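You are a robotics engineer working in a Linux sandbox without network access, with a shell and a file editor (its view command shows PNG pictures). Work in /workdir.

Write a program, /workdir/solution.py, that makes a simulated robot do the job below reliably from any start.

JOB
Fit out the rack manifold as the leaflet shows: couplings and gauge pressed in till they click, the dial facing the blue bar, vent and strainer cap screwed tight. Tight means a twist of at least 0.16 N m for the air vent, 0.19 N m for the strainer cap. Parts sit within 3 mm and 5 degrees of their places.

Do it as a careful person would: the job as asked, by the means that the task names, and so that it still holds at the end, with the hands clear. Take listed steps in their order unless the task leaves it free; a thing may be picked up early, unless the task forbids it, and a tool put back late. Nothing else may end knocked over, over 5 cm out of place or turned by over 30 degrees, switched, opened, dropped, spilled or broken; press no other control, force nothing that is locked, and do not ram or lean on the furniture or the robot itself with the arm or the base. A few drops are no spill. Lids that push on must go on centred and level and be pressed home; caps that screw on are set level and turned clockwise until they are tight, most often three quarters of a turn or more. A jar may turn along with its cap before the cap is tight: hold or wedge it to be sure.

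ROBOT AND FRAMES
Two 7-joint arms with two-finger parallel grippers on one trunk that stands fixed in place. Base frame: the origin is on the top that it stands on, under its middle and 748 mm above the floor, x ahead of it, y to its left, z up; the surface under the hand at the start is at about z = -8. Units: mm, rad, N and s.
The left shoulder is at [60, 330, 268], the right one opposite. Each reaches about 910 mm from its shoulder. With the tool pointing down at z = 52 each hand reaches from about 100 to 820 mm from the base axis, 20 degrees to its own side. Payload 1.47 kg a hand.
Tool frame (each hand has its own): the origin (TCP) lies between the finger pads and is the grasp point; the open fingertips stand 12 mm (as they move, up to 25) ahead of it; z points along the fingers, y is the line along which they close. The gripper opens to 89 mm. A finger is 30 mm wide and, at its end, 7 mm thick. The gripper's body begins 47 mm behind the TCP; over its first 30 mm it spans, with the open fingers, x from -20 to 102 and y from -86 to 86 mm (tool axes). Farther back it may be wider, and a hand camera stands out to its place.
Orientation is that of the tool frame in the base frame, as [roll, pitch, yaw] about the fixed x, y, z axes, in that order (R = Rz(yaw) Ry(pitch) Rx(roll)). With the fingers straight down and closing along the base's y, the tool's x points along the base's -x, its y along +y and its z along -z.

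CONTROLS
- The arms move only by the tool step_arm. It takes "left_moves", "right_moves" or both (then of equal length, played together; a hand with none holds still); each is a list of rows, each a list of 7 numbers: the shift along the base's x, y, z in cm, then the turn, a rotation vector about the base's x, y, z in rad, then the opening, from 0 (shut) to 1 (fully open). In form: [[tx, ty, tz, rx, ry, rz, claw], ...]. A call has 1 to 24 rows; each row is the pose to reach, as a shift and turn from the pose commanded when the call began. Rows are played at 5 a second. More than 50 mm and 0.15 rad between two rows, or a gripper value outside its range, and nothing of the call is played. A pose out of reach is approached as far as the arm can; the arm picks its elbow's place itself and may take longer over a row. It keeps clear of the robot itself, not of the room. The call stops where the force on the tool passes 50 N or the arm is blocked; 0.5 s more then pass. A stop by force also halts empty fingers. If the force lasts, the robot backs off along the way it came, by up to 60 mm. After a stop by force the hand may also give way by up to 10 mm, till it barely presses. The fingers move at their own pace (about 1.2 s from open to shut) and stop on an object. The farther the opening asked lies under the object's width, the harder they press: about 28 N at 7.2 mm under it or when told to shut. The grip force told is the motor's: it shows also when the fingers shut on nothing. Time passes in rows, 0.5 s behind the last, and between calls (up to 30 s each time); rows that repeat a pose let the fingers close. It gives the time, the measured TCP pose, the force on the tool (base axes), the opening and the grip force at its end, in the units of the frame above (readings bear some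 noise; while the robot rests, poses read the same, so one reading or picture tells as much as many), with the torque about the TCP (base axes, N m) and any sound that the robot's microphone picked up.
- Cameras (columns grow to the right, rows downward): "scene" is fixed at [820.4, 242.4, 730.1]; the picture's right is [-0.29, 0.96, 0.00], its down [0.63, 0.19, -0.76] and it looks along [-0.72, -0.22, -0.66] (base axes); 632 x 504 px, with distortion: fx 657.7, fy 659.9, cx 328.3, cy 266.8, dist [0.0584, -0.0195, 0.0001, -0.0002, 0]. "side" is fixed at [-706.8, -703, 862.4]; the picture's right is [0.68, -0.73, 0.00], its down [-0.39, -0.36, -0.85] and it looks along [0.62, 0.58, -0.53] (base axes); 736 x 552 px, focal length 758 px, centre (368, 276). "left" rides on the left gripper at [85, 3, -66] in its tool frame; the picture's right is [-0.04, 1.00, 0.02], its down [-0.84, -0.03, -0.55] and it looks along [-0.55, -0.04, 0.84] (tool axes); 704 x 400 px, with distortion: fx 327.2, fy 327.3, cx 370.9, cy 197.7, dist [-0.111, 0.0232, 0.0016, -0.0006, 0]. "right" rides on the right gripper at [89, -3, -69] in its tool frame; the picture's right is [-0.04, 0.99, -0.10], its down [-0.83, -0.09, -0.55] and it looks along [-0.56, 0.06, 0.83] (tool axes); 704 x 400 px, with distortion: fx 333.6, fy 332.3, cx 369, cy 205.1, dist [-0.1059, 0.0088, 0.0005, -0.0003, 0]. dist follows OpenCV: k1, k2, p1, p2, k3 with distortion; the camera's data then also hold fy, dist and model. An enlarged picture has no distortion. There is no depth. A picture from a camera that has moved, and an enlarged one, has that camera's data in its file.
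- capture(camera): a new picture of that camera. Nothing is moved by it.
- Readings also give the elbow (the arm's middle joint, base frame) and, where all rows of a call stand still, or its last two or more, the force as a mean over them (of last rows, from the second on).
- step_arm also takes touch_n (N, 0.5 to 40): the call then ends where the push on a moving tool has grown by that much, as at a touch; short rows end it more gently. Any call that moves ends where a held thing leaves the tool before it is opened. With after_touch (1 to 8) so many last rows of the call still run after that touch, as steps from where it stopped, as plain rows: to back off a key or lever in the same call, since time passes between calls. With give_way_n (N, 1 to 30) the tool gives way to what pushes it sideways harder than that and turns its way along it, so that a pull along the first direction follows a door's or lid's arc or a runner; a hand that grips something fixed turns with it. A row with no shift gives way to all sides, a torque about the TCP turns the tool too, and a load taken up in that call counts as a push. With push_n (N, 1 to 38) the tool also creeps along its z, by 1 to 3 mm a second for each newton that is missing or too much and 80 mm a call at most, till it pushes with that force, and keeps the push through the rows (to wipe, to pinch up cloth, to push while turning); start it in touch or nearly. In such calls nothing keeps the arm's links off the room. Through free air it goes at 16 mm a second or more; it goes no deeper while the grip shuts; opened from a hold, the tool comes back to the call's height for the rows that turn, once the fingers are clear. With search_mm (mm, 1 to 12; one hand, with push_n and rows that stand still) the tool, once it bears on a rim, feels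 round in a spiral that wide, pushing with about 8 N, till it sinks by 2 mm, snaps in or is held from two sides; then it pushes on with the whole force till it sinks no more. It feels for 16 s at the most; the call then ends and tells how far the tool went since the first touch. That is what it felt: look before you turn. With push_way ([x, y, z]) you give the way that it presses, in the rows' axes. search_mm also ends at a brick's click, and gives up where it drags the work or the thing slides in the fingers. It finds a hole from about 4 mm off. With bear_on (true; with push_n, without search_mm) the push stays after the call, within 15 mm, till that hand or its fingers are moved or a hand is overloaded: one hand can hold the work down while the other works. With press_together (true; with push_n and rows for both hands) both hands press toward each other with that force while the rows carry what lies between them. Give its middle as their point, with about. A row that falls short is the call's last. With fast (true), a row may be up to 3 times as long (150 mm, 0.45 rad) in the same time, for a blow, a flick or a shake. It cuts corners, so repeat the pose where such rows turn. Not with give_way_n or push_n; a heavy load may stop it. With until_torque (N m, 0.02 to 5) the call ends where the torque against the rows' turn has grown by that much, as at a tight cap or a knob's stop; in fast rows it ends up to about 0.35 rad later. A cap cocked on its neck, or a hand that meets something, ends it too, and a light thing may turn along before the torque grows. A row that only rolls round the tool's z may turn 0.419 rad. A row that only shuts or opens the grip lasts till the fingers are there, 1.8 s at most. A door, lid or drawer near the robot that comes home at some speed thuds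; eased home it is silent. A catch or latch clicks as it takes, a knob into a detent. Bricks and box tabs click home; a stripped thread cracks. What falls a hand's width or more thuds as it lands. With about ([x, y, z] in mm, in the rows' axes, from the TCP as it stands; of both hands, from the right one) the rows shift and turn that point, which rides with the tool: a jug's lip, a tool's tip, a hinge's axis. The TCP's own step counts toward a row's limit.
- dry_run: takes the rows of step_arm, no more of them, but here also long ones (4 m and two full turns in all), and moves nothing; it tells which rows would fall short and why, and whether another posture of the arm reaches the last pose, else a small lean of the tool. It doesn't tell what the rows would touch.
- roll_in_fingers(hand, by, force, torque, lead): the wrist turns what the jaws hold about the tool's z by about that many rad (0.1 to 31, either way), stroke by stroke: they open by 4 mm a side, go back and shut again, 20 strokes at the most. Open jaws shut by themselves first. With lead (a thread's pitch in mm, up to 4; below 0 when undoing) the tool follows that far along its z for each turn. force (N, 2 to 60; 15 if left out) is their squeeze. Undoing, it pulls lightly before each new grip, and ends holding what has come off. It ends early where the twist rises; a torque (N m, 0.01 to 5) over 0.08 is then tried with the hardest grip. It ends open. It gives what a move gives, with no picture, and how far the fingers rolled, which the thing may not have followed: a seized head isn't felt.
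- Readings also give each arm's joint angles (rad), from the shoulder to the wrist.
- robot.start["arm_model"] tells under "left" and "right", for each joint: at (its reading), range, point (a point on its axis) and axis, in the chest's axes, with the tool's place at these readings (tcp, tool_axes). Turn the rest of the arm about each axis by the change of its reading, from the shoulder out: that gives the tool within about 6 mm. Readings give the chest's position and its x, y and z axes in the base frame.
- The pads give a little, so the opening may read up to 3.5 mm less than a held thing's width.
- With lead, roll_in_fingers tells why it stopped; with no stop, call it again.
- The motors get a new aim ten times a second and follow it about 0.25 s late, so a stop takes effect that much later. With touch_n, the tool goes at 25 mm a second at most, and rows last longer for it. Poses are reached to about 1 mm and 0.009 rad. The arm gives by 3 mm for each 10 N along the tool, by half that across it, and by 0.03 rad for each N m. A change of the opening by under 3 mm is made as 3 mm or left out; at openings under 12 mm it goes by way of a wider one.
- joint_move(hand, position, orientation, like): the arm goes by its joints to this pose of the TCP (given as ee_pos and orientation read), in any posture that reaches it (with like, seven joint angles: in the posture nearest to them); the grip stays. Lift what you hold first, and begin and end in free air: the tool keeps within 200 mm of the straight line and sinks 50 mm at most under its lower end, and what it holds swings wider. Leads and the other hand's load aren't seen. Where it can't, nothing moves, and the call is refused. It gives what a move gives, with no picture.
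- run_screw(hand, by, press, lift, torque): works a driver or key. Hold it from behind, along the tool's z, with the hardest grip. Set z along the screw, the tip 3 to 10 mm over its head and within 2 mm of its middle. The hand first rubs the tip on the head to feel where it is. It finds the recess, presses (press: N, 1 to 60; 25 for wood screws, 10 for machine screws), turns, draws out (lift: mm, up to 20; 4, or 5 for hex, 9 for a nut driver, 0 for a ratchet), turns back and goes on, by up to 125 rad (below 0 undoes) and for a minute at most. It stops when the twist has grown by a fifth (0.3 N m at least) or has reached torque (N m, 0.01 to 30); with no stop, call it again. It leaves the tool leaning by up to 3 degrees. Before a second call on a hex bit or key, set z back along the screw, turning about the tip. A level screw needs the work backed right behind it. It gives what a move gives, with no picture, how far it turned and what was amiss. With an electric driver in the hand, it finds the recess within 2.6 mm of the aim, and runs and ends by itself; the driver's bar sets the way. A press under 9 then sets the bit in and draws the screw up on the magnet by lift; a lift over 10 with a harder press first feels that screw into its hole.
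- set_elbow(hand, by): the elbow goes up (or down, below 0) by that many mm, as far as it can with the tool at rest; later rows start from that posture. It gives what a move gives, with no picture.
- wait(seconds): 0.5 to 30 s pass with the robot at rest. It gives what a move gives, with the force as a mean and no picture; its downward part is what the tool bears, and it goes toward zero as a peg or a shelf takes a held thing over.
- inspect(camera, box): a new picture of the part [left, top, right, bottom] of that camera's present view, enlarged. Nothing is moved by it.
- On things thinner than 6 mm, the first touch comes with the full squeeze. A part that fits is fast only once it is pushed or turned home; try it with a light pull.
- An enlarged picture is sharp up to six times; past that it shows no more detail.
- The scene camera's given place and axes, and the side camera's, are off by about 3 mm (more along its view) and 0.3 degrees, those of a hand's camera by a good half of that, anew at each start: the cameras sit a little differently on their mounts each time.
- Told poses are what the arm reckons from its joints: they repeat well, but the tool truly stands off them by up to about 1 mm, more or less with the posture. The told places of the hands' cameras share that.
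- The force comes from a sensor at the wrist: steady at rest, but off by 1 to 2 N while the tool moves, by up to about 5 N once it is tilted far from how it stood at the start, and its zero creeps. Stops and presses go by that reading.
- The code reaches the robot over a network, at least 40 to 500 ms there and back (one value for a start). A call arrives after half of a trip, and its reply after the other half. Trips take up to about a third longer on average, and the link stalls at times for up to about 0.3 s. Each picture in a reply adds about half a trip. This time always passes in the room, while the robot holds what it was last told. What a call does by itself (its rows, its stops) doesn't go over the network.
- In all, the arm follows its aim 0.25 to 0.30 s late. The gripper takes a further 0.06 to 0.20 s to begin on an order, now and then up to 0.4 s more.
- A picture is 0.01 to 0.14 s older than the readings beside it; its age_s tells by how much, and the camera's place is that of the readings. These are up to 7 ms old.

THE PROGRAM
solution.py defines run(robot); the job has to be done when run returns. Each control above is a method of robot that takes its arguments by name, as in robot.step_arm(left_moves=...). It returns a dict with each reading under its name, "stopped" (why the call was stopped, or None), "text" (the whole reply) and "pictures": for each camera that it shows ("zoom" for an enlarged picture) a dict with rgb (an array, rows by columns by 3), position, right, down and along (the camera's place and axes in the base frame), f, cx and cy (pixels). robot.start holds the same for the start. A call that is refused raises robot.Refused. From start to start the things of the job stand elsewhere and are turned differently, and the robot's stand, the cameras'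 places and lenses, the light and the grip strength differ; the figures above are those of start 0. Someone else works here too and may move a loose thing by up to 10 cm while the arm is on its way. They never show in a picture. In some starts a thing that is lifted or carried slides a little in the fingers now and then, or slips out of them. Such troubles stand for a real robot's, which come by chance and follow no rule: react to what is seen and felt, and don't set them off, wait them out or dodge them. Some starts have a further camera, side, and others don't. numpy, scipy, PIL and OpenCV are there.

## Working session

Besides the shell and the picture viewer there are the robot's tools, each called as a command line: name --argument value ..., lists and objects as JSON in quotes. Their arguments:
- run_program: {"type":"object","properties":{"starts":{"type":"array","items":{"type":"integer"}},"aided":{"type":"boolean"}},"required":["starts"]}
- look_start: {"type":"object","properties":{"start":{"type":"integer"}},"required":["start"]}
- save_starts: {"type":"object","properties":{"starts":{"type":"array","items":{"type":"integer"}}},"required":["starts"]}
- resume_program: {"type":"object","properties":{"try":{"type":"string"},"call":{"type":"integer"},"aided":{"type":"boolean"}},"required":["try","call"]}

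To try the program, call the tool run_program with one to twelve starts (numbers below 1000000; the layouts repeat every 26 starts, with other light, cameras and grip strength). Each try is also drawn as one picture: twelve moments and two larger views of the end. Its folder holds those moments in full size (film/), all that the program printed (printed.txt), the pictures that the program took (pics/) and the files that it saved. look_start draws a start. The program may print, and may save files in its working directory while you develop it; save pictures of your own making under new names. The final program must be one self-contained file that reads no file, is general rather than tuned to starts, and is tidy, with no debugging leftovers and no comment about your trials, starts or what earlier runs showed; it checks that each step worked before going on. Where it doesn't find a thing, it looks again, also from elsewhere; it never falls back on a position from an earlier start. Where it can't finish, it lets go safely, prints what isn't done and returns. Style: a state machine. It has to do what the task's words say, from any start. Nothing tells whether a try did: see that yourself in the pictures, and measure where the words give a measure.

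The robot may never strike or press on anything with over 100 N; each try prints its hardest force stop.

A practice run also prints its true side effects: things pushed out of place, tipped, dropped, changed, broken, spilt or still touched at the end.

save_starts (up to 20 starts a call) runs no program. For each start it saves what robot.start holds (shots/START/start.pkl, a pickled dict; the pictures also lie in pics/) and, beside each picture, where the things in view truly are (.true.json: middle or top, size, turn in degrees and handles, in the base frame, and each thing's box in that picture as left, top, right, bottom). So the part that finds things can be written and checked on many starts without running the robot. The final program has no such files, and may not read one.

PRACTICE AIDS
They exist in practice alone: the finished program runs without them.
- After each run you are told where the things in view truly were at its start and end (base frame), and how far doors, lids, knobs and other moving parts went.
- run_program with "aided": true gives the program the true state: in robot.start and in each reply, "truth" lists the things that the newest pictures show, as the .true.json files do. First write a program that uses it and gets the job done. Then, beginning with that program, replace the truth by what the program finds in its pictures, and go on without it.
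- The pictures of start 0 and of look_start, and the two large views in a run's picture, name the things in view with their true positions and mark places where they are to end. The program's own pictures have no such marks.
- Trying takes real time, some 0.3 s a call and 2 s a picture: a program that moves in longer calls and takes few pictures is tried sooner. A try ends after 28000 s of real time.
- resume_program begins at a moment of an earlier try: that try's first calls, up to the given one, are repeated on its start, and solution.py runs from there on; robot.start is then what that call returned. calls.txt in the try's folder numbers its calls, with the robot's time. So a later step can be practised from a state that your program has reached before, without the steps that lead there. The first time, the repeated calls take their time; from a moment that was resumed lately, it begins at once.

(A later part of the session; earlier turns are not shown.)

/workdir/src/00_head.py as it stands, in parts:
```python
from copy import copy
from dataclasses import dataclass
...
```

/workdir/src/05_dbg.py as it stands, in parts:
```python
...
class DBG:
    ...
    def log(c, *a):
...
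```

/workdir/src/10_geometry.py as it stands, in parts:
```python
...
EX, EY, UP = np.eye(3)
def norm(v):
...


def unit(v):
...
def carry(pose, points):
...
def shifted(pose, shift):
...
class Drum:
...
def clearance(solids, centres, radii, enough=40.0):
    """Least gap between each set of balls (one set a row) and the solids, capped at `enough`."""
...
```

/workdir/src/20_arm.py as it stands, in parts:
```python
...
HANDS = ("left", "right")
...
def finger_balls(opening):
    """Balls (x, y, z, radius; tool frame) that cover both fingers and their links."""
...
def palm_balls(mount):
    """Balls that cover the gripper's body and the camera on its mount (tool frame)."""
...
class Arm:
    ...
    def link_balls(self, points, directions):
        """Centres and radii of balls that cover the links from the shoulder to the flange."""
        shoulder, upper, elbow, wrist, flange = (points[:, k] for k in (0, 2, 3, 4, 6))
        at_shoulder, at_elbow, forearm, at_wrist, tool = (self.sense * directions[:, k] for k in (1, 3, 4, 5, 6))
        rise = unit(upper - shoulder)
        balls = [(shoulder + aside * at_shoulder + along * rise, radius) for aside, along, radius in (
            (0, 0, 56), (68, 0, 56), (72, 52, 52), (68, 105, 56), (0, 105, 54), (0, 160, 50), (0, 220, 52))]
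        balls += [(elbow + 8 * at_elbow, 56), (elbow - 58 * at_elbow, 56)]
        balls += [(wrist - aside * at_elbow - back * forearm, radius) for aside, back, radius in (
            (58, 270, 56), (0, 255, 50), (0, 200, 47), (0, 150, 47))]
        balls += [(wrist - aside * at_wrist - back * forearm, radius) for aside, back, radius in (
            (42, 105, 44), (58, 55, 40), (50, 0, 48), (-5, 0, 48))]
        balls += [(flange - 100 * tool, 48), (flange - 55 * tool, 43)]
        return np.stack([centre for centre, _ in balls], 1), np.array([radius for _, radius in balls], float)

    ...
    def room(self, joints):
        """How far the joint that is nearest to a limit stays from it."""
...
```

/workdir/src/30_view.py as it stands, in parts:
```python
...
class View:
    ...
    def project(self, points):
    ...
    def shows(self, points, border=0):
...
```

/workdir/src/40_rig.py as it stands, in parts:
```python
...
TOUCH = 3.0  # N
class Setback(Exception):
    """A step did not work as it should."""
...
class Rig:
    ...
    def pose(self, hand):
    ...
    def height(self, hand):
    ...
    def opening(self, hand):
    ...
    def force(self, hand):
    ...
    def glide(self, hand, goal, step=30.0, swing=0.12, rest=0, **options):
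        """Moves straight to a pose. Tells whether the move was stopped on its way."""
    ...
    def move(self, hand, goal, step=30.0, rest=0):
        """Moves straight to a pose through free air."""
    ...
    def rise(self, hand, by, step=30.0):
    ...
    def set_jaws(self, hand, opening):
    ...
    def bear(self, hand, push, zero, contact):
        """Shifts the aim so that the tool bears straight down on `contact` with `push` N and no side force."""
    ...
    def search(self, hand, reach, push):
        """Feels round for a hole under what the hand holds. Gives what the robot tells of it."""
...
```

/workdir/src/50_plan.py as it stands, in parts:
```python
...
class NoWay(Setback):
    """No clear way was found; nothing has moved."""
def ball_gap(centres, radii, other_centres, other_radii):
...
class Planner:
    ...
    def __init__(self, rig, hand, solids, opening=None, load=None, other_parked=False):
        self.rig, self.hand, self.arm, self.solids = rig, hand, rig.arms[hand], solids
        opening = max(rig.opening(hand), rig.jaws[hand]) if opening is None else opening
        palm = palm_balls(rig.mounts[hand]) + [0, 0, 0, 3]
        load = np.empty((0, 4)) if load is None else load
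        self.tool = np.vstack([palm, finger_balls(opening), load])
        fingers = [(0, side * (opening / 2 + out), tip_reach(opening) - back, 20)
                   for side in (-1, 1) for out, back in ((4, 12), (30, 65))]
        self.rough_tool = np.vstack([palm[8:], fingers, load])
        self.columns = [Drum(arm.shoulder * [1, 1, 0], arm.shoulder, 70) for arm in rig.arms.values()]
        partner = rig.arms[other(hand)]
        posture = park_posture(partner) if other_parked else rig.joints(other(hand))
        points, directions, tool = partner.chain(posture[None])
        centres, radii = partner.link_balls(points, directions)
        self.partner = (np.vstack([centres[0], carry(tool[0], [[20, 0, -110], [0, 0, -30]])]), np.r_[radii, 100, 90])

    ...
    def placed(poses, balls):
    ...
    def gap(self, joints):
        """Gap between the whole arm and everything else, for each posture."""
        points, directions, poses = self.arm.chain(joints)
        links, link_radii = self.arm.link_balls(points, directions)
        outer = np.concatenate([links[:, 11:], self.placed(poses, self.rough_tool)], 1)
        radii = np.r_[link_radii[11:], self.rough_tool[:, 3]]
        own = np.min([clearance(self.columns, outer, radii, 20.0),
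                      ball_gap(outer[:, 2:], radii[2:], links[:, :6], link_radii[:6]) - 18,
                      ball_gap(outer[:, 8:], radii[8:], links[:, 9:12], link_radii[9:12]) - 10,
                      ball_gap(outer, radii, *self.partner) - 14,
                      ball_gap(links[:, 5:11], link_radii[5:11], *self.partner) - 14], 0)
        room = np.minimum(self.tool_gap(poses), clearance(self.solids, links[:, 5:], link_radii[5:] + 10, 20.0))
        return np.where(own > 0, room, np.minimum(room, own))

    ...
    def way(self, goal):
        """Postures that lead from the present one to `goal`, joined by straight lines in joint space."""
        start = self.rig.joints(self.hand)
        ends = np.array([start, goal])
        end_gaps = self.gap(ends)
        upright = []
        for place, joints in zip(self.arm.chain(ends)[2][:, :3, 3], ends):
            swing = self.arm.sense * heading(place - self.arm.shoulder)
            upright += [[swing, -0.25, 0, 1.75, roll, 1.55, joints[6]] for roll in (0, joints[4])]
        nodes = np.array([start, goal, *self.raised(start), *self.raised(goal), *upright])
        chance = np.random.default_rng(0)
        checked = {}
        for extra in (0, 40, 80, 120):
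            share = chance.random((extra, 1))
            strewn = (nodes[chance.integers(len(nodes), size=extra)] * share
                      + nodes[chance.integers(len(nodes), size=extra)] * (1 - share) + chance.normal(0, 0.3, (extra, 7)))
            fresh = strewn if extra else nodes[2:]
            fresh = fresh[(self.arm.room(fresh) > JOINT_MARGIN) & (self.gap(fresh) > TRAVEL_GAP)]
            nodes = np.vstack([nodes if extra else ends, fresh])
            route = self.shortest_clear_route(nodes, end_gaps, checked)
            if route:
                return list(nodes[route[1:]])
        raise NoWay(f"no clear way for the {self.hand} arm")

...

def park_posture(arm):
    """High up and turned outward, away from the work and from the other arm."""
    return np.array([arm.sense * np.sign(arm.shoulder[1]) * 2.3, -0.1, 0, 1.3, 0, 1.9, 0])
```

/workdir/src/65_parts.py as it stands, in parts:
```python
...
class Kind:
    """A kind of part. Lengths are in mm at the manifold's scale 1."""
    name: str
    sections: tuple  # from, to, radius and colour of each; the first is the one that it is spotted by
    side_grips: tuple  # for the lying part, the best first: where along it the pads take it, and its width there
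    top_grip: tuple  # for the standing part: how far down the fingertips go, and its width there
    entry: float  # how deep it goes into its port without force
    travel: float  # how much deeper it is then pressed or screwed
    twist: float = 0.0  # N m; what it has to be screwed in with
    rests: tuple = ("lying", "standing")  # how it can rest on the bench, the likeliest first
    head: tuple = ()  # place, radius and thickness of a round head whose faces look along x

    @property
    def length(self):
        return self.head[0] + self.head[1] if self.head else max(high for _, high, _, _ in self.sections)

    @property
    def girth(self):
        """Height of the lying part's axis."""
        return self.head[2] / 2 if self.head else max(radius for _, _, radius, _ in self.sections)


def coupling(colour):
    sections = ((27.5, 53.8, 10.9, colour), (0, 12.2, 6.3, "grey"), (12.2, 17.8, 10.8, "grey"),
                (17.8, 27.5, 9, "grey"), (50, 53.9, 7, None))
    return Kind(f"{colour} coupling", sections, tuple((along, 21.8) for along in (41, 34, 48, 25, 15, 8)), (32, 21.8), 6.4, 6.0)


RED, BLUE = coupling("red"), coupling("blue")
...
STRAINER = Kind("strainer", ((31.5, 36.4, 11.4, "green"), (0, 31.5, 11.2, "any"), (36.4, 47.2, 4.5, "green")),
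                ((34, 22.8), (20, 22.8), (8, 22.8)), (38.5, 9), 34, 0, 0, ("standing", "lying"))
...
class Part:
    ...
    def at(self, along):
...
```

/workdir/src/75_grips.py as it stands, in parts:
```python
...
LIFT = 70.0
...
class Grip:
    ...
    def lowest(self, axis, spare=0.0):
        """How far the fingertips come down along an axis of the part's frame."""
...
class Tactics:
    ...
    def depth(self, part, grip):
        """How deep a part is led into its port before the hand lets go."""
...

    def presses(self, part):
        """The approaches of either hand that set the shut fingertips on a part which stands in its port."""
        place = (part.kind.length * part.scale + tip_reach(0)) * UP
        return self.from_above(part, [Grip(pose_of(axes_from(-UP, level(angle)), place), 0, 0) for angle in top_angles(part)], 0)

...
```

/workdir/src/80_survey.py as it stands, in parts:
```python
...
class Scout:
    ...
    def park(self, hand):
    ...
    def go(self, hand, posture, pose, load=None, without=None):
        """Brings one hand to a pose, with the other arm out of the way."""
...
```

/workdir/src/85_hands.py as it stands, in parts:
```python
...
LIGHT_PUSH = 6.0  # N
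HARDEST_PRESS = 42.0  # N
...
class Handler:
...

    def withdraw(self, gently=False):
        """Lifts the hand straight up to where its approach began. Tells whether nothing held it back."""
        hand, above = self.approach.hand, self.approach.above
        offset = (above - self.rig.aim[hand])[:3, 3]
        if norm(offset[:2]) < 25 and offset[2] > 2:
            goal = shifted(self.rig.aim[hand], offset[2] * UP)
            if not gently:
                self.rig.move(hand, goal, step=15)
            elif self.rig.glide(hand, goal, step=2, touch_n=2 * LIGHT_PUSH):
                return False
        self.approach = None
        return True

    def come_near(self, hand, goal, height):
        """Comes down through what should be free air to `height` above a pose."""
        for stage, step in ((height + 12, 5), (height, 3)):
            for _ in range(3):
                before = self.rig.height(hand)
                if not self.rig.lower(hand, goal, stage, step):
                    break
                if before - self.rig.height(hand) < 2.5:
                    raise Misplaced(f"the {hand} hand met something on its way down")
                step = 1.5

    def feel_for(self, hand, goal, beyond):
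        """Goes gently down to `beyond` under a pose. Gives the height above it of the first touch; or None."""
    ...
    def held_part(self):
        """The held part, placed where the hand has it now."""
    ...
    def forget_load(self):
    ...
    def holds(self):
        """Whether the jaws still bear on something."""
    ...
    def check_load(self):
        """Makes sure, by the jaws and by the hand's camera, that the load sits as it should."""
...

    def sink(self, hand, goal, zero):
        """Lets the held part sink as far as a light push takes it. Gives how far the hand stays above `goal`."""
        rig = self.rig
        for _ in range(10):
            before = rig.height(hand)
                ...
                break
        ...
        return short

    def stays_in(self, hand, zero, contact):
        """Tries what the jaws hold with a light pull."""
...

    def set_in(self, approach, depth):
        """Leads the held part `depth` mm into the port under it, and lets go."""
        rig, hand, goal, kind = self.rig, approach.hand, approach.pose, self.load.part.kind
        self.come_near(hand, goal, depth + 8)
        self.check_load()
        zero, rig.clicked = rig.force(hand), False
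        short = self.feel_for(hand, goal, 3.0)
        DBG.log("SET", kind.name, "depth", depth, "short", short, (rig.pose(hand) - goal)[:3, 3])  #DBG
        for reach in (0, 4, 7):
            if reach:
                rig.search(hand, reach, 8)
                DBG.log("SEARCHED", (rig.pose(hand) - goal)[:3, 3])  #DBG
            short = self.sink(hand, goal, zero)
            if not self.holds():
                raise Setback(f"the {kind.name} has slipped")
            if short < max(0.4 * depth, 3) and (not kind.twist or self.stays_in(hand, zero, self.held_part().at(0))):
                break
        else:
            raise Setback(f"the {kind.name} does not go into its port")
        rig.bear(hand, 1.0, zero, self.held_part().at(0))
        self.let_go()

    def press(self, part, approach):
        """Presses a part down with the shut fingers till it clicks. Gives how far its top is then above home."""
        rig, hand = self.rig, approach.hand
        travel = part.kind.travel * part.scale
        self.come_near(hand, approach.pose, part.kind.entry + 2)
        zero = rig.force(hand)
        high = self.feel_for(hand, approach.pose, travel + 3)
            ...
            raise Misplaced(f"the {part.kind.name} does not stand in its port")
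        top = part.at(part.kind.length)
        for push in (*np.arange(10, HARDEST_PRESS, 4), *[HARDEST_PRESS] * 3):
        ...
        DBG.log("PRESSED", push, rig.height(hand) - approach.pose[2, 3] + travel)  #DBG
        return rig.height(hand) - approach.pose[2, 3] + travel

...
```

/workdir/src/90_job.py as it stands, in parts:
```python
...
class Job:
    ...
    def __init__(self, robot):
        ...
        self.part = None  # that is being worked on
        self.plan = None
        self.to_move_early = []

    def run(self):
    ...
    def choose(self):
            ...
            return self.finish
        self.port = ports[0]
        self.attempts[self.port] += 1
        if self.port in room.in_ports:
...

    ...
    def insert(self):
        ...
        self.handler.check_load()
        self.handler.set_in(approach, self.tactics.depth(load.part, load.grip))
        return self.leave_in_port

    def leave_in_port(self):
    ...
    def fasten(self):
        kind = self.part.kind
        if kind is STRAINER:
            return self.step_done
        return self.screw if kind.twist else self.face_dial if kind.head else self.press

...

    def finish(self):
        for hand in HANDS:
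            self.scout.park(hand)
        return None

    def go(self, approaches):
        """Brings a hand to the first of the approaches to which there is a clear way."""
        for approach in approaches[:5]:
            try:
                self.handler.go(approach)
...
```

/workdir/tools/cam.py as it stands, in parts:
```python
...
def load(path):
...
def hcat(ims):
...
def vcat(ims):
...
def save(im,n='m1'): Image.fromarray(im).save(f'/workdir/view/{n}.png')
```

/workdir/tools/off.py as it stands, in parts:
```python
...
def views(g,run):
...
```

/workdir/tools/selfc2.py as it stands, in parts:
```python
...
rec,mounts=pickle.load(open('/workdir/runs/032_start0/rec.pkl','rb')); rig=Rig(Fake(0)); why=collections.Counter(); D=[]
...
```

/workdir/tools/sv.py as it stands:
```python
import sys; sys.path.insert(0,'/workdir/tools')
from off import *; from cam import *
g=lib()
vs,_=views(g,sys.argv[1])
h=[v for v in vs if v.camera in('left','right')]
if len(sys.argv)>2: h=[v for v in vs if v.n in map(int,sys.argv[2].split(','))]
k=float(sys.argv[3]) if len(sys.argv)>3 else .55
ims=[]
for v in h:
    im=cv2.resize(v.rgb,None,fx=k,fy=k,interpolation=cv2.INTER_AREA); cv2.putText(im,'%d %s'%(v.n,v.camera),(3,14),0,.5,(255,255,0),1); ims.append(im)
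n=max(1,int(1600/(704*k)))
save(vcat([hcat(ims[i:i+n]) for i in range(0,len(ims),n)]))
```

```bash
cd /workdir/tools && cat > selfc3.py <<'E'
from selfc2 import *
# support function of the hand in tool frame: n = direction toward the column (tool frame), d = distance from TCP
rows=[]
for h,base,w,T in D:
    if not base[0]: continue
    v=np.r_[np.array(base)-T[:2,3],0]; n=unit(v)@T[:3,:3]; up=T[2,:3]
    rows.append((norm(v),*n,*up,T[2,3],w,h=='left'))
R=np.array(rows)
print('vertical tool')
m=R[:,6]<-0.99
for r in R[m][np.argsort(np.arctan2(R[m,2],R[m,1]))]: print('az %5.0f d %5.1f z %3.0f w %2.0f %d'%(np.degrees(np.arctan2(r[2],r[1])),r[0],r[7],r[8],r[9]),end=' | ')
print('\nleaning')
m=R[:,3]>0.5
for r in R[m][np.lexsort((R[m,3],R[m,7].round()))]: print('n %s d %3.0f z %3.0f w %2.0f'%(r[1:4].round(1),r[0],r[7],r[8]),end=' | ')
E
python3 selfc3.py | cut -c1-7000
```

```text
vertical tool
az  -177 d 181.0 z  15 w  0 0 | az  -168 d 179.0 z  15 w 40 0 | az  -165 d 128.0 z  15 w 89 1 | az  -164 d 123.0 z  60 w 89 1 | az  -163 d 128.0 z  60 w  0 1 | az  -162 d 122.0 z  15 w  0 1 | az  -157 d 181.0 z  15 w 40 0 | az  -150 d 179.0 z  15 w  0 0 | az  -146 d 125.0 z  15 w 89 1 | az  -141 d 120.0 z  15 w  0 1 | az  -136 d 117.0 z  60 w 89 1 | az  -130 d 185.0 z 110 w 40 1 | az  -127 d 126.0 z  15 w 40 1 | az  -125 d 181.0 z  15 w  0 0 | az  -121 d 180.0 z  15 w  0 0 | az  -121 d 180.0 z  15 w  0 0 | az  -119 d 136.0 z 110 w 89 0 | az  -106 d 136.0 z  60 w 40 1 | az  -103 d 181.0 z  15 w 40 0 | az   -98 d 180.0 z  15 w  0 0 | az   -87 d 160.0 z  60 w 89 1 | az   -83 d 230.0 z  15 w  0 1 | az   -82 d 153.0 z 110 w 89 0 | az   -79 d 181.0 z  15 w  0 0 | az   -75 d 177.0 z  60 w  0 1 | az   -41 d 139.0 z  15 w 89 1 | az   -36 d 153.0 z  15 w 40 1 | az   -33 d 178.0 z  15 w 89 0 |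 az   -32 d 149.0 z 110 w 40 0 | az   -26 d 185.0 z  15 w 89 0 | az   -17 d 194.0 z  15 w  0 0 | az    -4 d 179.0 z  15 w 40 1 | az    -3 d 181.0 z 110 w 89 0 | az    32 d 165.0 z  15 w  0 1 | az    34 d 143.0 z  60 w 89 1 | az    65 d 124.0 z  60 w 40 1 | az    69 d 180.0 z  15 w 89 0 | az    70 d 147.0 z  15 w 89 1 | az    71 d 181.0 z  15 w 40 0 | az    84 d 144.0 z 110 w 40 0 | az    89 d 179.0 z  15 w 40 0 | az    89 d 134.0 z  60 w 40 1 | az   105 d 180.0 z  15 w 89 0 | az   115 d 137.0 z  15 w  0 1 | az   129 d 180.0 z  15 w 40 0 | az   129 d 140.0 z  15 w 89 1 | az   132 d 115.0 z 110 w  0 1 | az   143 d 122.0 z  15 w 89 1 | az   144 d 122.0 z  15 w 89 1 | az   148 d 181.0 z  15 w 40 0 | az   161 d 180.0 z  15 w 40 0 | az   169 d 180.0 z  15 w 89 0 | az   169 d 179.0 z  15 w  0 0 | 
leaning
n [-0.6 -0.6  0.6] d 102 z  15 w 40 | n [-0.8 -0.1  0.6] d  86 z  15 w  0 | n [ 0.7 -0.4  0.6] d  94 z  15 w 40 | n [0.1 0.8 0.6] d  99 z  15 w 40 | n [-0.2 -0.8  0.6] d 108 z  15 w 40 | n [0.8 0.1 0.6] d 106 z  15 w 89 | n [-0.8 -0.3  0.6] d  90 z  15 w  0 | n [-0.3  0.8  0.6] d 136 z  15 w 89 | n [-0.5  0.6  0.6] d 122 z  15 w 89 | n [-0.3 -0.8  0.6] d  98 z  15 w  0 | n [-0.3  0.8  0.6] d 114 z  15 w 40 | n [ 0.2 -0.8  0.6] d 103 z  15 w  0 | n [ 0.6 -0.5  0.6] d 105 z  15 w 89 | n [-0.8 -0.3  0.6] d 104 z  15 w 89 | n [-0.4 -0.6  0.7] d  84 z  15 w  0 | n [-0.5 -0.6  0.7] d  90 z  15 w 40 | n [ 0.7 -0.2  0.7] d  86 z  15 w  0 | n [ 0.3 -0.7  0.7] d  84 z  15 w  0 | n [0.7 0.  0.7] d  78 z  15 w  0 | n [-0.6  0.3  0.7] d  86 z  15 w  0 | n [ 0.7 -0.2  0.7] d  76 z  15 w 89 | n [-0.7 -0.   0.7] d  78 z  15 w  0 | n [-0.6  0.4  0.7] d  80 z  15 w  0 | n [-0.5  0.5  0.7] d 110 z  15 w 40 | n [ 0.6 -0.4  0.7] d  83 z  15 w  0 | n [-0.3  0.6  0.7] d  78 z  15 w  0 | n [-0.5 -0.5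  0.7] d 112 z  15 w 89 | n [-0.3 -0.7  0.7] d  86 z  15 w  0 | n [0.5 0.5 0.7] d 107 z  15 w 40 | n [-0.6 -0.4  0.7] d 119 z  15 w 89 | n [-0.7  0.2  0.7] d  78 z  15 w  0 | n [-0.2 -0.7  0.7] d 129 z  15 w 89 | n [ 0.6 -0.3  0.8] d  91 z  15 w 40 | n [-0.1  0.6  0.8] d  87 z  15 w  0 | n [ 0.1 -0.6  0.8] d 114 z  15 w 40 | n [0.5 0.3 0.8] d  85 z  15 w 40 | n [-0.2  0.6  0.8] d  86 z  15 w  0 | n [-0.1  0.6  0.8] d  87 z  15 w  0 | n [0.  0.6 0.8] d  87 z  15 w  0 | n [0.2 0.6 0.8] d 116 z  15 w 40 | n [-0.6  0.1  0.8] d  78 z  15 w 40 | n [-0.5 -0.4  0.8] d  81 z  15 w  0 | n [0.4 0.5 0.8] d  86 z  15 w  0 | n [-0.6  0.2  0.8] d  80 z  15 w  0 | n [-0.4  0.5  0.8] d  96 z  15 w 40 | n [-0.5 -0.4  0.8] d 104 z  15 w 40 | n [-0.4  0.5  0.8] d 104 z  15 w 40 | n [-0.6 -0.   0.8] d  73 z  15 w 89 | n [-0.3 -0.6  0.8] d 124 z  15 w 89 | n [-0.2 -0.6  0.8] d  85 z  15 w  0 | n [-0.6 -0.2  0.8] d  87 z  15 w  0 | n [ 0.5 -0.4  0.8] d  86 z  15 w  0 | n [ 0.7 -0.4  0.6] d 115 z  60 w 40 | n [-0.7  0.3  0.6] d 102 z  60 w  0 | n [-0.7  0.4  0.6] d 108 z  60 w  0 | n [ 0.2 -0.8  0.6] d 105 z  60 w  0 | n [ 0.5 -0.6  0.6] d 113 z  60 w 40 | n [-0.7 -0.4  0.6] d  98 z  60 w 89 | n [-0.2  0.8  0.6] d  95 z  60 w  0 | n [0.7 0.4 0.6] d 100 z  60 w  0 | n [-0.8  0.3  0.6] d 110 z  60 w  0 | n [0.8 0.2 0.6] d 111 z  60 w 40 | n [-0.6  0.6  0.6] d 118 z  60 w 40 | n [0.8 0.1 0.6] d 107 z  60 w 89 | n [0.3 0.7 0.7] d  96 z  60 w  0 | n [-0.7 -0.1  0.7] d  93 z  60 w 89 | n [0.7 0.2 0.7] d  86 z  60 w 89 | n [ 0.7 -0.2  0.7] d 110 z  60 w  0 | n [-0.7 -0.3  0.7] d 110 z  60 w  0 | n [ 0.1 -0.7  0.7] d 121 z  60 w 40 | n [ 0.  -0.7  0.7] d 129 z  60 w 89 | n [ 0.1 -0.7  0.7] d 129 z  60 w 89 | n [-0.5 -0.5  0.7] d 111 z  60 w 40 | n [-0.6  0.3  0.8] d 110 z  60 w 40 | n [-0.5 -0.4  0.8]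 d 112 z  60 w 40 | n [ 0.  -0.6  0.8] d 102 z  60 w  0 | n [0.5 0.3 0.8] d 100 z  60 w 89 | n [0.  0.8 0.6] d  93 z 110 w  0 | n [-0.8  0.2  0.6] d 100 z 110 w  0 | n [-0.8  0.1  0.6] d  99 z 110 w 40 | n [0.5 0.6 0.6] d 107 z 110 w 89 | n [-0.8  0.2  0.6] d  94 z 110 w 40 | n [-0.7 -0.5  0.6] d 107 z 110 w 40 | n [-0.  -0.8  0.6] d 117 z 110 w 89 | n [-0.7 -0.3  0.6] d  97 z 110 w  0 | n [-0.7  0.4  0.6] d  96 z 110 w 89 | n [-0.7 -0.2  0.7] d 102 z 110 w  0 | n [0.7 0.  0.7] d  95 z 110 w  0 | n [-0.5  0.5  0.7] d 184 z 110 w  0 | n [-0.3  0.6  0.7] d 146 z 110 w 89 | n [-0.7 -0.3  0.7] d 102 z 110 w  0 | n [ 0.7 -0.   0.7] d 111 z 110 w 40 | n [0.2 0.7 0.7] d 116 z 110 w 89 | n [0.4 0.6 0.7] d 108 z 110 w 40 | n [0.1 0.7 0.7] d 110 z 110 w 40 | n [-0.6  0.4  0.7] d 110 z 110 w 89 | n [0.7 0.1 0.7] d 109 z 110 w 40 | n [-0.1  0.6  0.8] d 107 z 110 w 40 | n [0.3 0.5 0.8] d 103 z 110 w 89 | n [-0.  -0.6  0.8] d  95 z 110 w  0 | n [-0.6 -0.2  0.8] d 100 z 110 w  0 | n [-0.5  0.3  0.8] d  93 z 110 w  0 | n [-0.6 -0.2  0.8] d  93 z 110 w 40 | n [-0.5  0.3  0.8] d 102 z 110 w 40 | n [-0.5  0.3  0.8] d 101 z 110 w 40 | n [-0.6 -0.   0.8] d  95 z 110 w  0 | n [ 0.3 -0.5  0.8] d 112 z 110 w 89 | n [-0.1  0.6  0.8] d  98 z 110 w  0 | 
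```

```bash
cd /workdir/tools && cat > selfc3.py <<'E'
from selfc2 import *
B=[];keep=[]
for h,base,w,T in D:
    if not base[0]: continue
    b=np.vstack([palm_balls(mounts[h]),finger_balls(w)]); c=carry(T,b[:,:3])-[*base,0]
    if (norm(c[:,:2])-b[:,3]-50).min()>40: continue
    B.append(np.c_[c,b[:,3]])
B=np.array(B); r=norm(B[...,:2])
# radial profile: nearest approach of the hand surface for each height
for z in range(0,300,15):
    dz=B[...,2]-z; rr=np.where(np.abs(dz)<B[...,3]+3,r-np.sqrt(np.maximum(B[...,3]**2-dz**2,0)),999).min(1); print(z,np.sort(rr)[:14].round().astype(int))
def f(p):
    P=p.reshape(-1,2); return np.min([(np.hypot(r,B[...,2]-z)-R-B[...,3]).min(1) for z,R in P],0)
for p0 in ([60,80,180,70],[60,80,130,70,200,70,260,70]):
    s=least_squares(f,np.array(p0,float),loss='soft_l1',f_scale=2); print(s.x.round(),np.percentile(s.fun,[0,10,25,50,75,90,100]).round(1))
E
python3 selfc3.py | cut -c1-7000
```

```text
0 [52 54 55 59 59 59 59 61 62 62 62 63 63 63]
15 [53 53 53 53 54 54 54 55 57 59 59 60 61 62]
30 [60 66 68 69 69 69 70 70 70 70 70 71 71 71]
45 [70 70 72 73 74 75 75 76 76 77 78 78 78 79]
60 [67 70 73 74 76 77 77 77 77 78 78 78 78 78]
75 [66 67 68 69 71 72 72 73 73 74 74 75 75 75]
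90 [59 66 67 67 69 70 70 71 74 74 74 74 74 74]
105 [60 61 62 62 65 65 66 66 66 66 67 67 68 68]
120 [57 59 61 63 63 63 64 64 65 66 67 67 68 68]
135 [54 59 60 62 65 65 67 67 68 68 68 69 69 69]
150 [58 61 62 62 63 63 66 67 68 68 69 69 69 70]
165 [56 62 63 63 65 68 68 68 69 69 70 71 71 71]
180 [55 61 62 62 63 65 66 66 66 67 68 69 70 70]
195 [60 61 62 63 63 66 67 67 67 69 70 70 70 73]
210 [54 61 62 63 65 70 71 71 73 73 76 77 78 78]
225 [56 61 65 66 67 68 72 73 74 75 76 78 78 80]
240 [69 70 74 74 75 75 78 78 81 81 86 86 87 88]
255 [69 78 84 85 85 89 90 93 93 94 94 95 97 97]
270 [ 71  88  89  92  92  94  94  95  99 102 103 103 105 105]
285 [ 73  87  92  94  99 106 107 107 108 110 111 112 113 113]
[ 66.  82. 164.  70.] [-17.8  -7.8  -4.6   0.1   3.5   6.7  13.4]
[ 66.  82. 160.  70. 107.  48. 264.  71.] [-17.7  -7.8  -4.5   0.3   3.5   6.4  13.7]
```

```bash
cd /workdir && cat > tools/ed.py <<'E'
def sub(f,a,b,n=1):
    import glob
    p=glob.glob('/workdir/src/%s*.py'%f)[0]; s=open(p).read(); assert s.count(a)>=1,(f,a); assert n!=1 or s.count(a)==1,('many',f,a); open(p,'w').write(s.replace(a,b))
def between(f,a,z,b):
    import glob
    p=glob.glob('/workdir/src/%s*.py'%f)[0]; s=open(p).read(); i=s.index(a); j=s.index(z,i+1) if z else len(s); open(p,'w').write(s[:i]+b+s[j:])
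E
cat > /tmp/e.py <<'E'
import sys; sys.path.insert(0,'/workdir/tools')
from ed import *
sub('20','''            (0, 0, 56), (68, 0, 56), (72, 52, 52),''','''            (0, 0, 62), (68, 0, 62), (72, 52, 52),''')
sub('50','''        self.columns = [Drum(arm.shoulder * [1, 1, 0], arm.shoulder, 70) for arm in rig.arms.values()]
''','''        # The robot does not let a hand into these balls around the columns of its arms.
        columns = np.array([(*arm.shoulder[:2], *ball) for arm in rig.arms.values() for ball in ((66, 89), (164, 78))])
        self.columns = columns[:, :3], columns[:, 3]
        self.hand_balls = self.tool[:len(self.tool) - len(load)]
''')
sub('50','''        own = np.min([clearance(self.columns, outer, radii, 20.0),
''','''        own = np.min([ball_gap(self.placed(poses, self.hand_balls), self.hand_balls[:, 3], *self.columns),
                      ball_gap(links[:, 11:], link_radii[11:], *self.columns),
''')
sub('50','''ball_gap(outer, radii, *self.partner) - 14''','''ball_gap(outer, radii, *self.partner) - 18''')
sub('50','''*self.partner) - 14], 0)''','''*self.partner) - 18], 0)''')
sub('50','''        upright = []
''','''        if end_gaps[1] < -3:
            raise NoWay(f"no room for the {self.hand} arm")
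        upright = []
''')
between('50','def park_posture',None,'''def park_posture(arm):
    """High up and turned outward, so that the arm and the bulge of its shoulder are away from the work."""
    return np.array([arm.sense * (2.2 if arm.shoulder[1] > 0 else -2.8), -0.25, 0, 1.4, 0, 1.9, 0])
''')
between('85','    def withdraw','    def come_near','''    def withdraw(self, gently=False):
        """Lifts the hand straight up to where its approach began. Tells whether nothing held it back."""
        approach, self.approach = self.approach, None
        offset = (approach.above - self.rig.aim[approach.hand])[:3, 3]
        if norm(offset[:2]) < 25 and offset[2] > 2:
            goal = shifted(self.rig.aim[approach.hand], offset[2] * UP)
            if not gently:
                self.rig.move(approach.hand, goal, step=15)
            elif self.rig.glide(approach.hand, goal, step=2, touch_n=2 * LIGHT_PUSH):
                self.approach = approach
        return not self.approach

''')
between('85','    def sink','    def stays_in','''    def sink(self, hand, goal, zero, push):
        """Lets the held part sink as far as a push takes it. Gives how far the hand stays above `goal`."""
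        rig = self.rig
        for _ in range(8):
            rig.bear(hand, push, zero, self.held_part().at(0))
            short, borne = rig.height(hand) - goal[2, 3], (rig.force(hand) - zero)[2]
            DBG.log("SINK", short, rig.force(hand) - zero, (rig.pose(hand) - goal)[:2, 3])  #DBG
            if short < -4 or borne > push - 1.5:
                break
            if short > 8 and borne < TOUCH:
                rig.glide(hand, shifted(rig.aim[hand], -short * UP), 1.5, touch_n=TOUCH)
        if not self.holds():
            raise Setback(f"the {self.load.part.kind.name} has slipped")
        return short

    def push_home(self, hand, zero, contact, pushes):
        """Bears down ever harder, till a click is heard."""
        for push in pushes:
            if not self.rig.clicked:
                self.rig.bear(hand, push, zero, contact)
                DBG.log("PUSH", push, self.rig.height(hand), self.rig.force(hand) - zero, self.rig.clicked)  #DBG
        self.rig.bear(hand, 15, zero, contact)
        self.rig.bear(hand, TOUCH, zero, contact)

''')
between('85','    def set_in','    def press','''    def set_in(self, approach, depth):
        """Leads the held part `depth` mm into the port under it. Tells whether it could also be clicked home."""
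        rig, hand, goal, part = self.rig, approach.hand, approach.pose, self.load.part
        kind = part.kind
        self.come_near(hand, goal, depth + 8)
        self.check_load()
        zero, rig.clicked = rig.force(hand), False
        short = self.feel_for(hand, goal, 3.0)
        DBG.log("SET", kind.name, "depth", depth, "short", short, (rig.pose(hand) - goal)[:3, 3])  #DBG
        for reach in (4, 7) if kind.twist else (0, 4, 7):
            felt = reach and "sank" in rig.search(hand, reach, 8)
            for push in kind.entry_pushes:
                short = self.sink(hand, goal, zero, push)
                if short < 1:
                    break
            DBG.log("ENTERED", reach, felt, short)  #DBG
            if short < 7 if felt else not kind.twist and short < max(0.4 * depth, 3):
                break
        else:
            raise Setback(f"the {kind.name} does not go into its port")
        foot = self.held_part().at(0)
        if kind in (RED, BLUE) and self.load.grip.lowest(UP) > (kind.entry + kind.travel) * part.scale + 5:
            self.push_home(hand, zero, foot, (14, 18, 22, 25, 26))
        home = rig.clicked and self.stays_in(hand, zero, foot)
        rig.bear(hand, 1.0, zero, foot)
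        return home

''')
between('85','        top = part.at(part.kind.length)','        return rig.height(hand) - approach.pose','''        self.push_home(hand, zero, part.at(part.kind.length), (*np.arange(10, HARDEST_PRESS, 4), *[HARDEST_PRESS] * 3))
        DBG.log("PRESSED", rig.height(hand) - approach.pose[2, 3] + travel)  #DBG
''')
sub('65','''    head: tuple = ()  # place''','''    entry_pushes: tuple = (6,)  # N; the pushes, one after the other, that take it past a seal on its way in
    head: tuple = ()  # place''')
sub('65','''    return Kind(f"{colour} coupling", sections, tuple((along, 21.8) for along in (41, 34, 48, 25, 15, 8)), (32, 21.8), 6.4, 6.0)''',
'''    side_grips = tuple((along, 21.8) for along in (41, 34, 48, 25, 15, 8))
    return Kind(f"{colour} coupling", sections, side_grips, (32, 21.8), 6.4, 6.0, entry_pushes=(6, 10, 13, 16))''')
sub('90','''        self.handler.set_in(approach, self.tactics.depth(load.part, load.grip))
        return self.leave_in_port
''','''        self.is_home = self.handler.set_in(approach, self.tactics.depth(load.part, load.grip))
        return self.leave_in_port
''')
sub('90','''        if kind is STRAINER:
''','''        if kind is STRAINER or self.is_home:
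''')
sub('90','''        self.plan = None
        self.to_move_early = []
''','''        self.is_home = False  # whether that part has clicked home already
        self.plan = None
        self.to_move_early = []
''')
sub('90','''        self.port = ports[0]
''','''        self.port, self.is_home = ports[0], False
''')
between('90','    def finish','    def go','''    def finish(self):
        """Sets down what may still be held, and takes both hands away."""
        if self.handler.load:
            self.handler.set_down_here()
        for hand in HANDS:
            self.scout.park(hand)
        return None

''')
sub('85','''    def sink(self''','''    def set_down_here(self):
        """Lowers the load till it touches whatever is under it, and lets go."""
        rig, hand = self.rig, self.load.hand
        self.forget_load()
        with suppress(Setback):
            rig.glide(hand, shifted(rig.aim[hand], (self.room.bench - rig.height(hand)) * UP), 4, touch_n=TOUCH)
        rig.set_jaws(hand, rig.opening(hand) + 10)
        rig.rise(hand, LIFT)

    def sink(self''')
sub('00','from copy import copy','from contextlib import suppress\nfrom copy import copy')
E
python3 /tmp/e.py && python3 tools/build.py && cat runs/030_start5/printed.txt | head -20; ls runs/030_start5; grep -n "left the tool\|thud" runs/030_start5/log.txt | cut -c1-260; export OMP_NUM_THREADS=1 OPENBLAS_NUM_THREADS=1; cd tools; (python3 plan1.py 1 5 24 14 8 9 > /tmp/p1.txt 2>&1 &) ; python3 plan1.py 17 0 3 4 11 22; sleep 20; cat /tmp/p1.txt
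```

```text
Not done: strainer (the strainer sits 5 mm off in the fingers)
Not done: cap (not reached)
Not done: vent (the strainer has moved)
Not done: gauge (the right arm fell short of its pose)
calls.txt
dbg.pkl
film
film.png
log.txt
pics
printed.txt
solution.py
518:[379 848s cpu66 real573]   . step_ r  [440.2, -394.0, 207.8] F [0.2, 0.3, -1.1] T [0.01, -0.07, -0.06] w 2.9 1.2 q [ 0.17 -0.63 -0.43  2.86 -0.78  0.34 -0.96]  {'heard': 'thud', 'stops so far': '1, the hardest at 50 N'}
519:[380 848s cpu66 real573]   . step_ r  [440.4, -394.1, 208.2] F [0.3, 0.2, -0.7] T [0.03, -0.03, -0.04] w 0.0 20.2 q [ 0.17 -0.64 -0.43  2.86 -0.78  0.34 -0.96] stopped in row 1 (right hand): the held thing left the tool; the commanded pose is now the measu
779:[663 1369s cpu110 real938]   . joint r  [422.1, -518.8, 321.1] F [0.8, 0.2, 2.0] T [-0.02, 0.13, 0.0] w 14.8 0.2 q [-0.8  -0.16  0.23  1.93  0.15  1.48 -2.69] stopped (right hand): the held thing left the tool; the commanded pose is now the measured one {'
780:[663 1369s cpu110 real938] SETBACK Setback the right arm was stopped: stopped (right hand): the held thing left the tool; the commanded pose is now the measured one
865:[722 1493s cpu115 real1019]   . joint l  [490.3, 12.2, 143.2] F [0.8, 0.9, -0.2] T [-0.08, 0.1, 0.03] w 15.1 0.1 q [ 0.05  0.56  0.37  1.68  0.54  1.3  -2.21] stopped (left hand): the held thing left the tool; the commanded pose is now the measured one {'s
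866:[722 1493s cpu115 real1019] SETBACK Setback the left arm was stopped: stopped (left hand): the held thing left the tool; the commanded pose is now the measured one
HEMMED strainer cap [ 165.67 -354.13    2.48] [inf inf]
HEMMED blue coupling [ 360.59 -280.28    1.45] [5.09 5.09]
17 44s (12s) r2 l3 R(red)r3/24>r2 l2 l6 R(blu)l3/24>r2 r4 NONE(cap [ 166. -354.    2.]) R(air)r2/28>r2 R(gau)r2/21>l2
HEMMED blue coupling [105.41 -13.66   2.64] [ inf 3.47]
0 55s ER(blu)r3/22> (17s) r2 l2 r4 l2 R(blu)r2/55>l2 R(blu)r2/22>l3 l2 l3 r6 R(gau)l2/45>l2
3 42s (15s) l2 r2 R(red)r2/55>r2 l2 r3 R(blu)l2/22>r2 l3 r4 r2 r1
4 43s (15s) l2 r2 R(red)l3/56>l2 l2 l2 l3 l2 r3 l4 r2
HEMMED blue coupling [289.47 -79.07  27.78] [6.29 4.89]
11 47s (15s) l2 r2 R(red)l2/56>l2 l2 R(blu)r2/23>l2 l7 l3 r3 r3 r2
22 38s (14s) l2 r2 l3 l2 l4 r3 r4 r4 r2 r3
HEMMED blue coupling [ 147.35 -301.41    2.18] [inf inf]
1 44s (13s) l2 r2 r2 l2 R(blu)r2/22>r2 NONE(blue 3 [ 147. -301.    2.]) r3 r3 r2 R(gau)r3/45>r2
5 44s (11s) r2 l3 R(red)l3/23>r2 l2 r4 R(blu)l3/23>r2 r4 l2 r2 R(gau)r3/46>l2
HEMMED blue coupling [217.51 -28.7    4.9 ] [inf inf]
24 45s (12s) r2 r3 r4 r4 r4 R(str)r0/45>NONE(blue 3 [218. -29.   5.]) l2 l1 l3 R(gau)l2/48>l2
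HEMMED gauge [ 186.71 -259.16    7.53] [ inf 4.19]
14 36s ER(gau)l4/47> (14s) l2 l3 l3 l2 r2 l2 r4 r2 r4 l1
HEMMED red coupling [305.59 -25.05   3.15] [4.17 4.17]
8 40s (14s) r2 R(red)r3/24>l2 R(red)r8/58>l2 l2 l4 R(blu)r2/58>l2 l3 l1 r2 r1
9 42s (13s) l2 r2 R(red)r2/23>r2 l2 l2 r5 l2 l1 r2 r2
```

```bash
cd /workdir && cat tools/off.py tools/cam.py tools/why2.py tools/sv.py | head -120; ls -d runs/*start131 runs/*start147 runs/*start154
```

```text
import pickle,subprocess,sys,numpy as np
def lib(*extra,upto=99):
    import os
    out='/tmp/lib_%d.py'%os.getpid()
    subprocess.check_call(['python3','/workdir/tools/build.py','--out',out,'--upto',str(upto),*extra])
    g={'__name__':'lib'}; exec(compile(open(out).read(),out,'exec'),g); g['DBG'].off='print'; g.pop('__name__'); return g
class Fake:
    class Refused(Exception): pass
    def __init__(s,i): s.start=pickle.load(open(f'/workdir/shots/{i}/start.pkl','rb'))
class Mock(Fake):
    """kinematic stand-in: no contact, pictures are the start's"""
    def __init__(s,i,g):
        super().__init__(i); s.g=g; s.rig=g['Rig'](Fake(i)); s.r={k:v for k,v in s.start.items() if k!='pictures'}; s.r['stopped']=None
        s.cmd=dict(s.rig.aim)
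    def put(s,h,q,T):
        s.r[h+'_joint angles']=q.tolist(); s.r[h+'_ee_pos']=T[:3,3].round(1).tolist(); s.r[h+'_orientation']=s.g['Rotation'].from_matrix(T[:3,:3]).as_euler('xyz').tolist(); s.cmd[h]=T
    def step_arm(s,**k):
        g=s.g
        for h in g['HANDS']:
            if h+'_moves' in k:
                T0=s.cmd[h]
                for row in k[h+'_moves']:
                    T=g['shifted'](g['turned'](T0,np.array(row[3:6])),np.array(row[:3])*10)
                    q,ok=s.rig.arms[h].solve(T[None],np.array([s.r[h+'_joint angles']])); s.put(h,q[0],T); s.r[h+'_width']=row[6]*88.7; s.r['time']+=.2
        return dict(s.r)
    def joint_move(s,hand,position,orientation,like):
        g=s.g; T=g['pose_of'](g['Rotation'].from_euler('xyz',orientation).as_matrix(),position)
        q,ok=s.rig.arms[hand].solve(T[None],np.array([like])); s.put(hand,q[0],T); s.r['time']+=2; return dict(s.r)
    def capture(s,camera): return dict(s.r,pictures=s.start['pictures'])
    def inspect(s,camera,box): return dict(s.r,pictures={'zoom':s.start['pictures'][camera]})
    def wait(s,seconds): return dict(s.r)
def views(g,run):
    import glob,cv2
    d=pickle.load(open(glob.glob(f'/workdir/runs/{run}*/dbg.pkl')[-1],'rb')); out=[]
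    for v in d['views']:
        V=g['View'].__new__(g['View']); V.__dict__.update(v); V.rgb=cv2.imdecode(v['png'],1); V.size=np.array(V.rgb.shape[1::-1]); V.robot_balls=v['balls'].astype(float); out.append(V)
    return out,d['notes']
def truths(vs):
    T={}
    for v in vs:
        for t in v.truth: T[t['name'],tuple(t['centre'])]=t
    return list(T.values())
import numpy as np, cv2, json, pickle
from PIL import Image
def load(path):
    d=json.load(open(path.replace('.png','.json')))
    d={k:(np.array(v) if isinstance(v,list) else v) for k,v in d.items()}
    d['rgb']=np.array(Image.open(path).convert('RGB')); return d
def project(p,X):
    X=np.asarray(X,float); d=X-p['position']
    z=d@p['along']; x=d@p['right']/z; y=d@p['down']/z
    if 'dist' in p:
        k1,k2,p1,p2,k3=p['dist']; r2=x*x+y*y; g=1+k1*r2+k2*r2**2+k3*r2**3
        x,y=x*g+2*p1*x*y+p2*(r2+2*x*x), y*g+p1*(r2+2*y*y)+2*p2*x*y
    return np.stack([p['f']*x+p['cx'],p.get('fy',p['f'])*y+p['cy']],-1)
def ray(p,uv):
    uv=np.asarray(uv,float)
    x=(uv[...,0]-p['cx'])/p['f']; y=(uv[...,1]-p['cy'])/p.get('fy',p['f'])
    if 'dist' in p:
        xy=cv2.undistortPoints(np.stack([x,y],-1).reshape(-1,1,2),np.eye(3),np.array(p['dist'],float)).reshape(uv.shape); x,y=xy[...,0],xy[...,1]
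    return x[...,None]*p['right']+y[...,None]*p['down']+p['along']
def rect(p,O,U,V,w,h):
    i,j=np.meshgrid(np.arange(w),np.arange(h))
    X=np.asarray(O,float)+i[...,None]*np.asarray(U,float)+j[...,None]*np.asarray(V,float)
    uv=(project(p,X)-0.5).astype(np.float32)
    return cv2.remap(p['rgb'],uv[...,0],uv[...,1],cv2.INTER_CUBIC)
def grid(p,O,U,V,ur,vr,k,step=10):
    """plane picture with a mm grid; U,V unit vectors; k px/mm"""
    O,U,V=map(lambda a:np.asarray(a,float),(O,U,V))
    w,h=int((ur[1]-ur[0])*k),int((vr[1]-vr[0])*k)
    im=rect(p,O+U*ur[0]+V*vr[0],U/k,V/k,w,h)
    im=(255*(im/255.)**0.55).astype(np.uint8); g=im.copy()
    for u in range(int(np.ceil(ur[0]/step))*step,int(ur[1]),step):
        x=int((u-ur[0])*k); cv2.line(g,(x,0),(x,h),(255,0,255) if u==0 else (255,255,0),1)
    for v in range(int(np.ceil(vr[0]/step))*step,int(vr[1]),step):
        y=int((v-vr[0])*k); cv2.line(g,(0,y),(w,y),(255,0,255) if v==0 else (255,255,0),1)
    im=cv2.addWeighted(im,.65,g,.35,0)
    for u in range(int(np.ceil(ur[0]/step))*step,int(ur[1]),step): cv2.putText(im,str(u),(int((u-ur[0])*k)+1,10),0,.35,(255,0,0),1)
    for v in range(int(np.ceil(vr[0]/step))*step,int(vr[1]),step): cv2.putText(im,str(v),(0,int((v-vr[0])*k)-1),0,.35,(255,0,0),1)
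    return im
def hcat(ims):
    h=max(i.shape[0] for i in ims); return np.hstack([np.pad(i,((0,h-i.shape[0]),(0,2),(0,0))) for i in ims])
def vcat(ims):
    w=max(i.shape[1] for i in ims); return np.vstack([np.pad(i,((0,2),(0,w-i.shape[1]),(0,0))) for i in ims])
def save(im,n='m1'): Image.fromarray(im).save(f'/workdir/view/{n}.png')
import sys; sys.path.insert(0,'/workdir/tools')
from plan1 import *
def parts_of_gap(self,joints):
    points, directions, poses = self.arm.chain(joints)
    links, link_radii = self.arm.link_balls(points, directions)
    outer = np.concatenate([links[:, 11:], self.placed(poses, self.rough_tool)], 1)
    radii = np.r_[link_radii[11:], self.rough_tool[:, 3]]
    return np.array([clearance(self.columns, outer, radii, 50.0),
                  ball_gap(outer[:, 2:], radii[2:], links[:, :6], link_radii[:6]) - 18,
                  ball_gap(outer[:, 8:], radii[8:], links[:, 9:12], link_radii[9:12]) - 10,
                  ball_gap(outer, radii, *self.partner) - 14,
                  ball_gap(links[:, 5:11], link_radii[5:11], *self.partner) - 14,self.tool_gap(poses), clearance(self.solids, links[:, 5:], link_radii[5:] + 10, 50.0)]).T
def report(rig,room,p,poses,w):
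    for h in HANDS:
        P=Planner(rig,h,room.solids(p),w,other_parked=True); poses=np.array(poses); tg=P.tool_gap(poses)
        g['JOINT_MARGIN']=-0.3; idx,q=P.arm.postures(poses); g['JOINT_MARGIN']=.14
        if not len(idx): print(h,'no ik'); continue
        G=np.c_[parts_of_gap(P,q),(P.arm.room(q)-.14)*100]; seen=set()
        for k in np.argsort(-G.min(1)):
            if idx[k] in seen: continue
            seen.add(idx[k]); print('  ',h[0],idx[k],G[k].round(),q[k])
            if len(seen)>3: break
if __name__=='__main__':
  for l,port in ((9,'vent'),(4,'vent'),(17,'cap'),(3,'cap')):
    rig,room=load_room(l); M=room.manifold; K=STEPS[port]; room.loose=[]
    if l==9: print(rig.arms['right'].low,rig.arms['right'].high, 'col,shoulder,forearm,partner,partner2,tool,links,joint')
    p=Part(K,M.scale,pose_of(np.eye(3),M.mouth(port)-K.entry*UP)); print(l,port,p.centre)
    report(rig,room,p,[p.pose@top_grip(p,a).hold for a in around(12)],K.top_grip[1]+12)
  for l,c in ((1,(147,-301)),(14,(187,-259)),(17,(166,-354)),(24,(218,-29))):
    rig,room=load_room(l); p=min(room.loose,key=lambda p:norm(p.centre[:2]-c)); room.loose=[p]; print(l,p.kind.name,p.centre)
    gs=grips_on(p)
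    for w in {x.width for x in gs}:
        poses=np.array([p.pose@x.hold for x in gs if x.width==w]); tg=Planner(rig,'left',room.solids(p),w+8).tool_gap(poses); print(' w',w,tg.max(),(tg>0).sum())
        if tg.max()>-3: report(rig,room,p,poses[tg>-3],w+8)
import sys; sys.path.insert(0,'/workdir/tools')
runs/027_start131
runs/028_start147
runs/028_start154
```

```bash
cd /workdir/tools && rm -f ../view/* && cat > /tmp/v.py <<'E'
import sys; sys.path.insert(0,'/workdir/tools')
from rooms import *
ims=[]
for st,c in ((131,(147,-301,2)),(147,(166,-354,2)),(154,(218,-29,5))):
    vs,no=views(g,'0*_start%d'%st); c=np.array(c,float); row=[]
    vs=[v for v in vs if v.shows(c,10)]; vs.sort(key=lambda v:v.depth(c)/v.focal[0])
    for v in vs[:3]:
        p=v.project(c); r=130*v.focal[0]/v.depth(c); A=np.array([[170/r,0,170-p[0]*170/r],[0,170/r,170-p[1]*170/r]]); row.append(cv2.warpAffine(v.rgb,A,(340,340),flags=cv2.INTER_CUBIC))
    ims.append(hcat(row))
save(vcat(ims))
E
python3 /tmp/v.py
```

```text
(no output)
```

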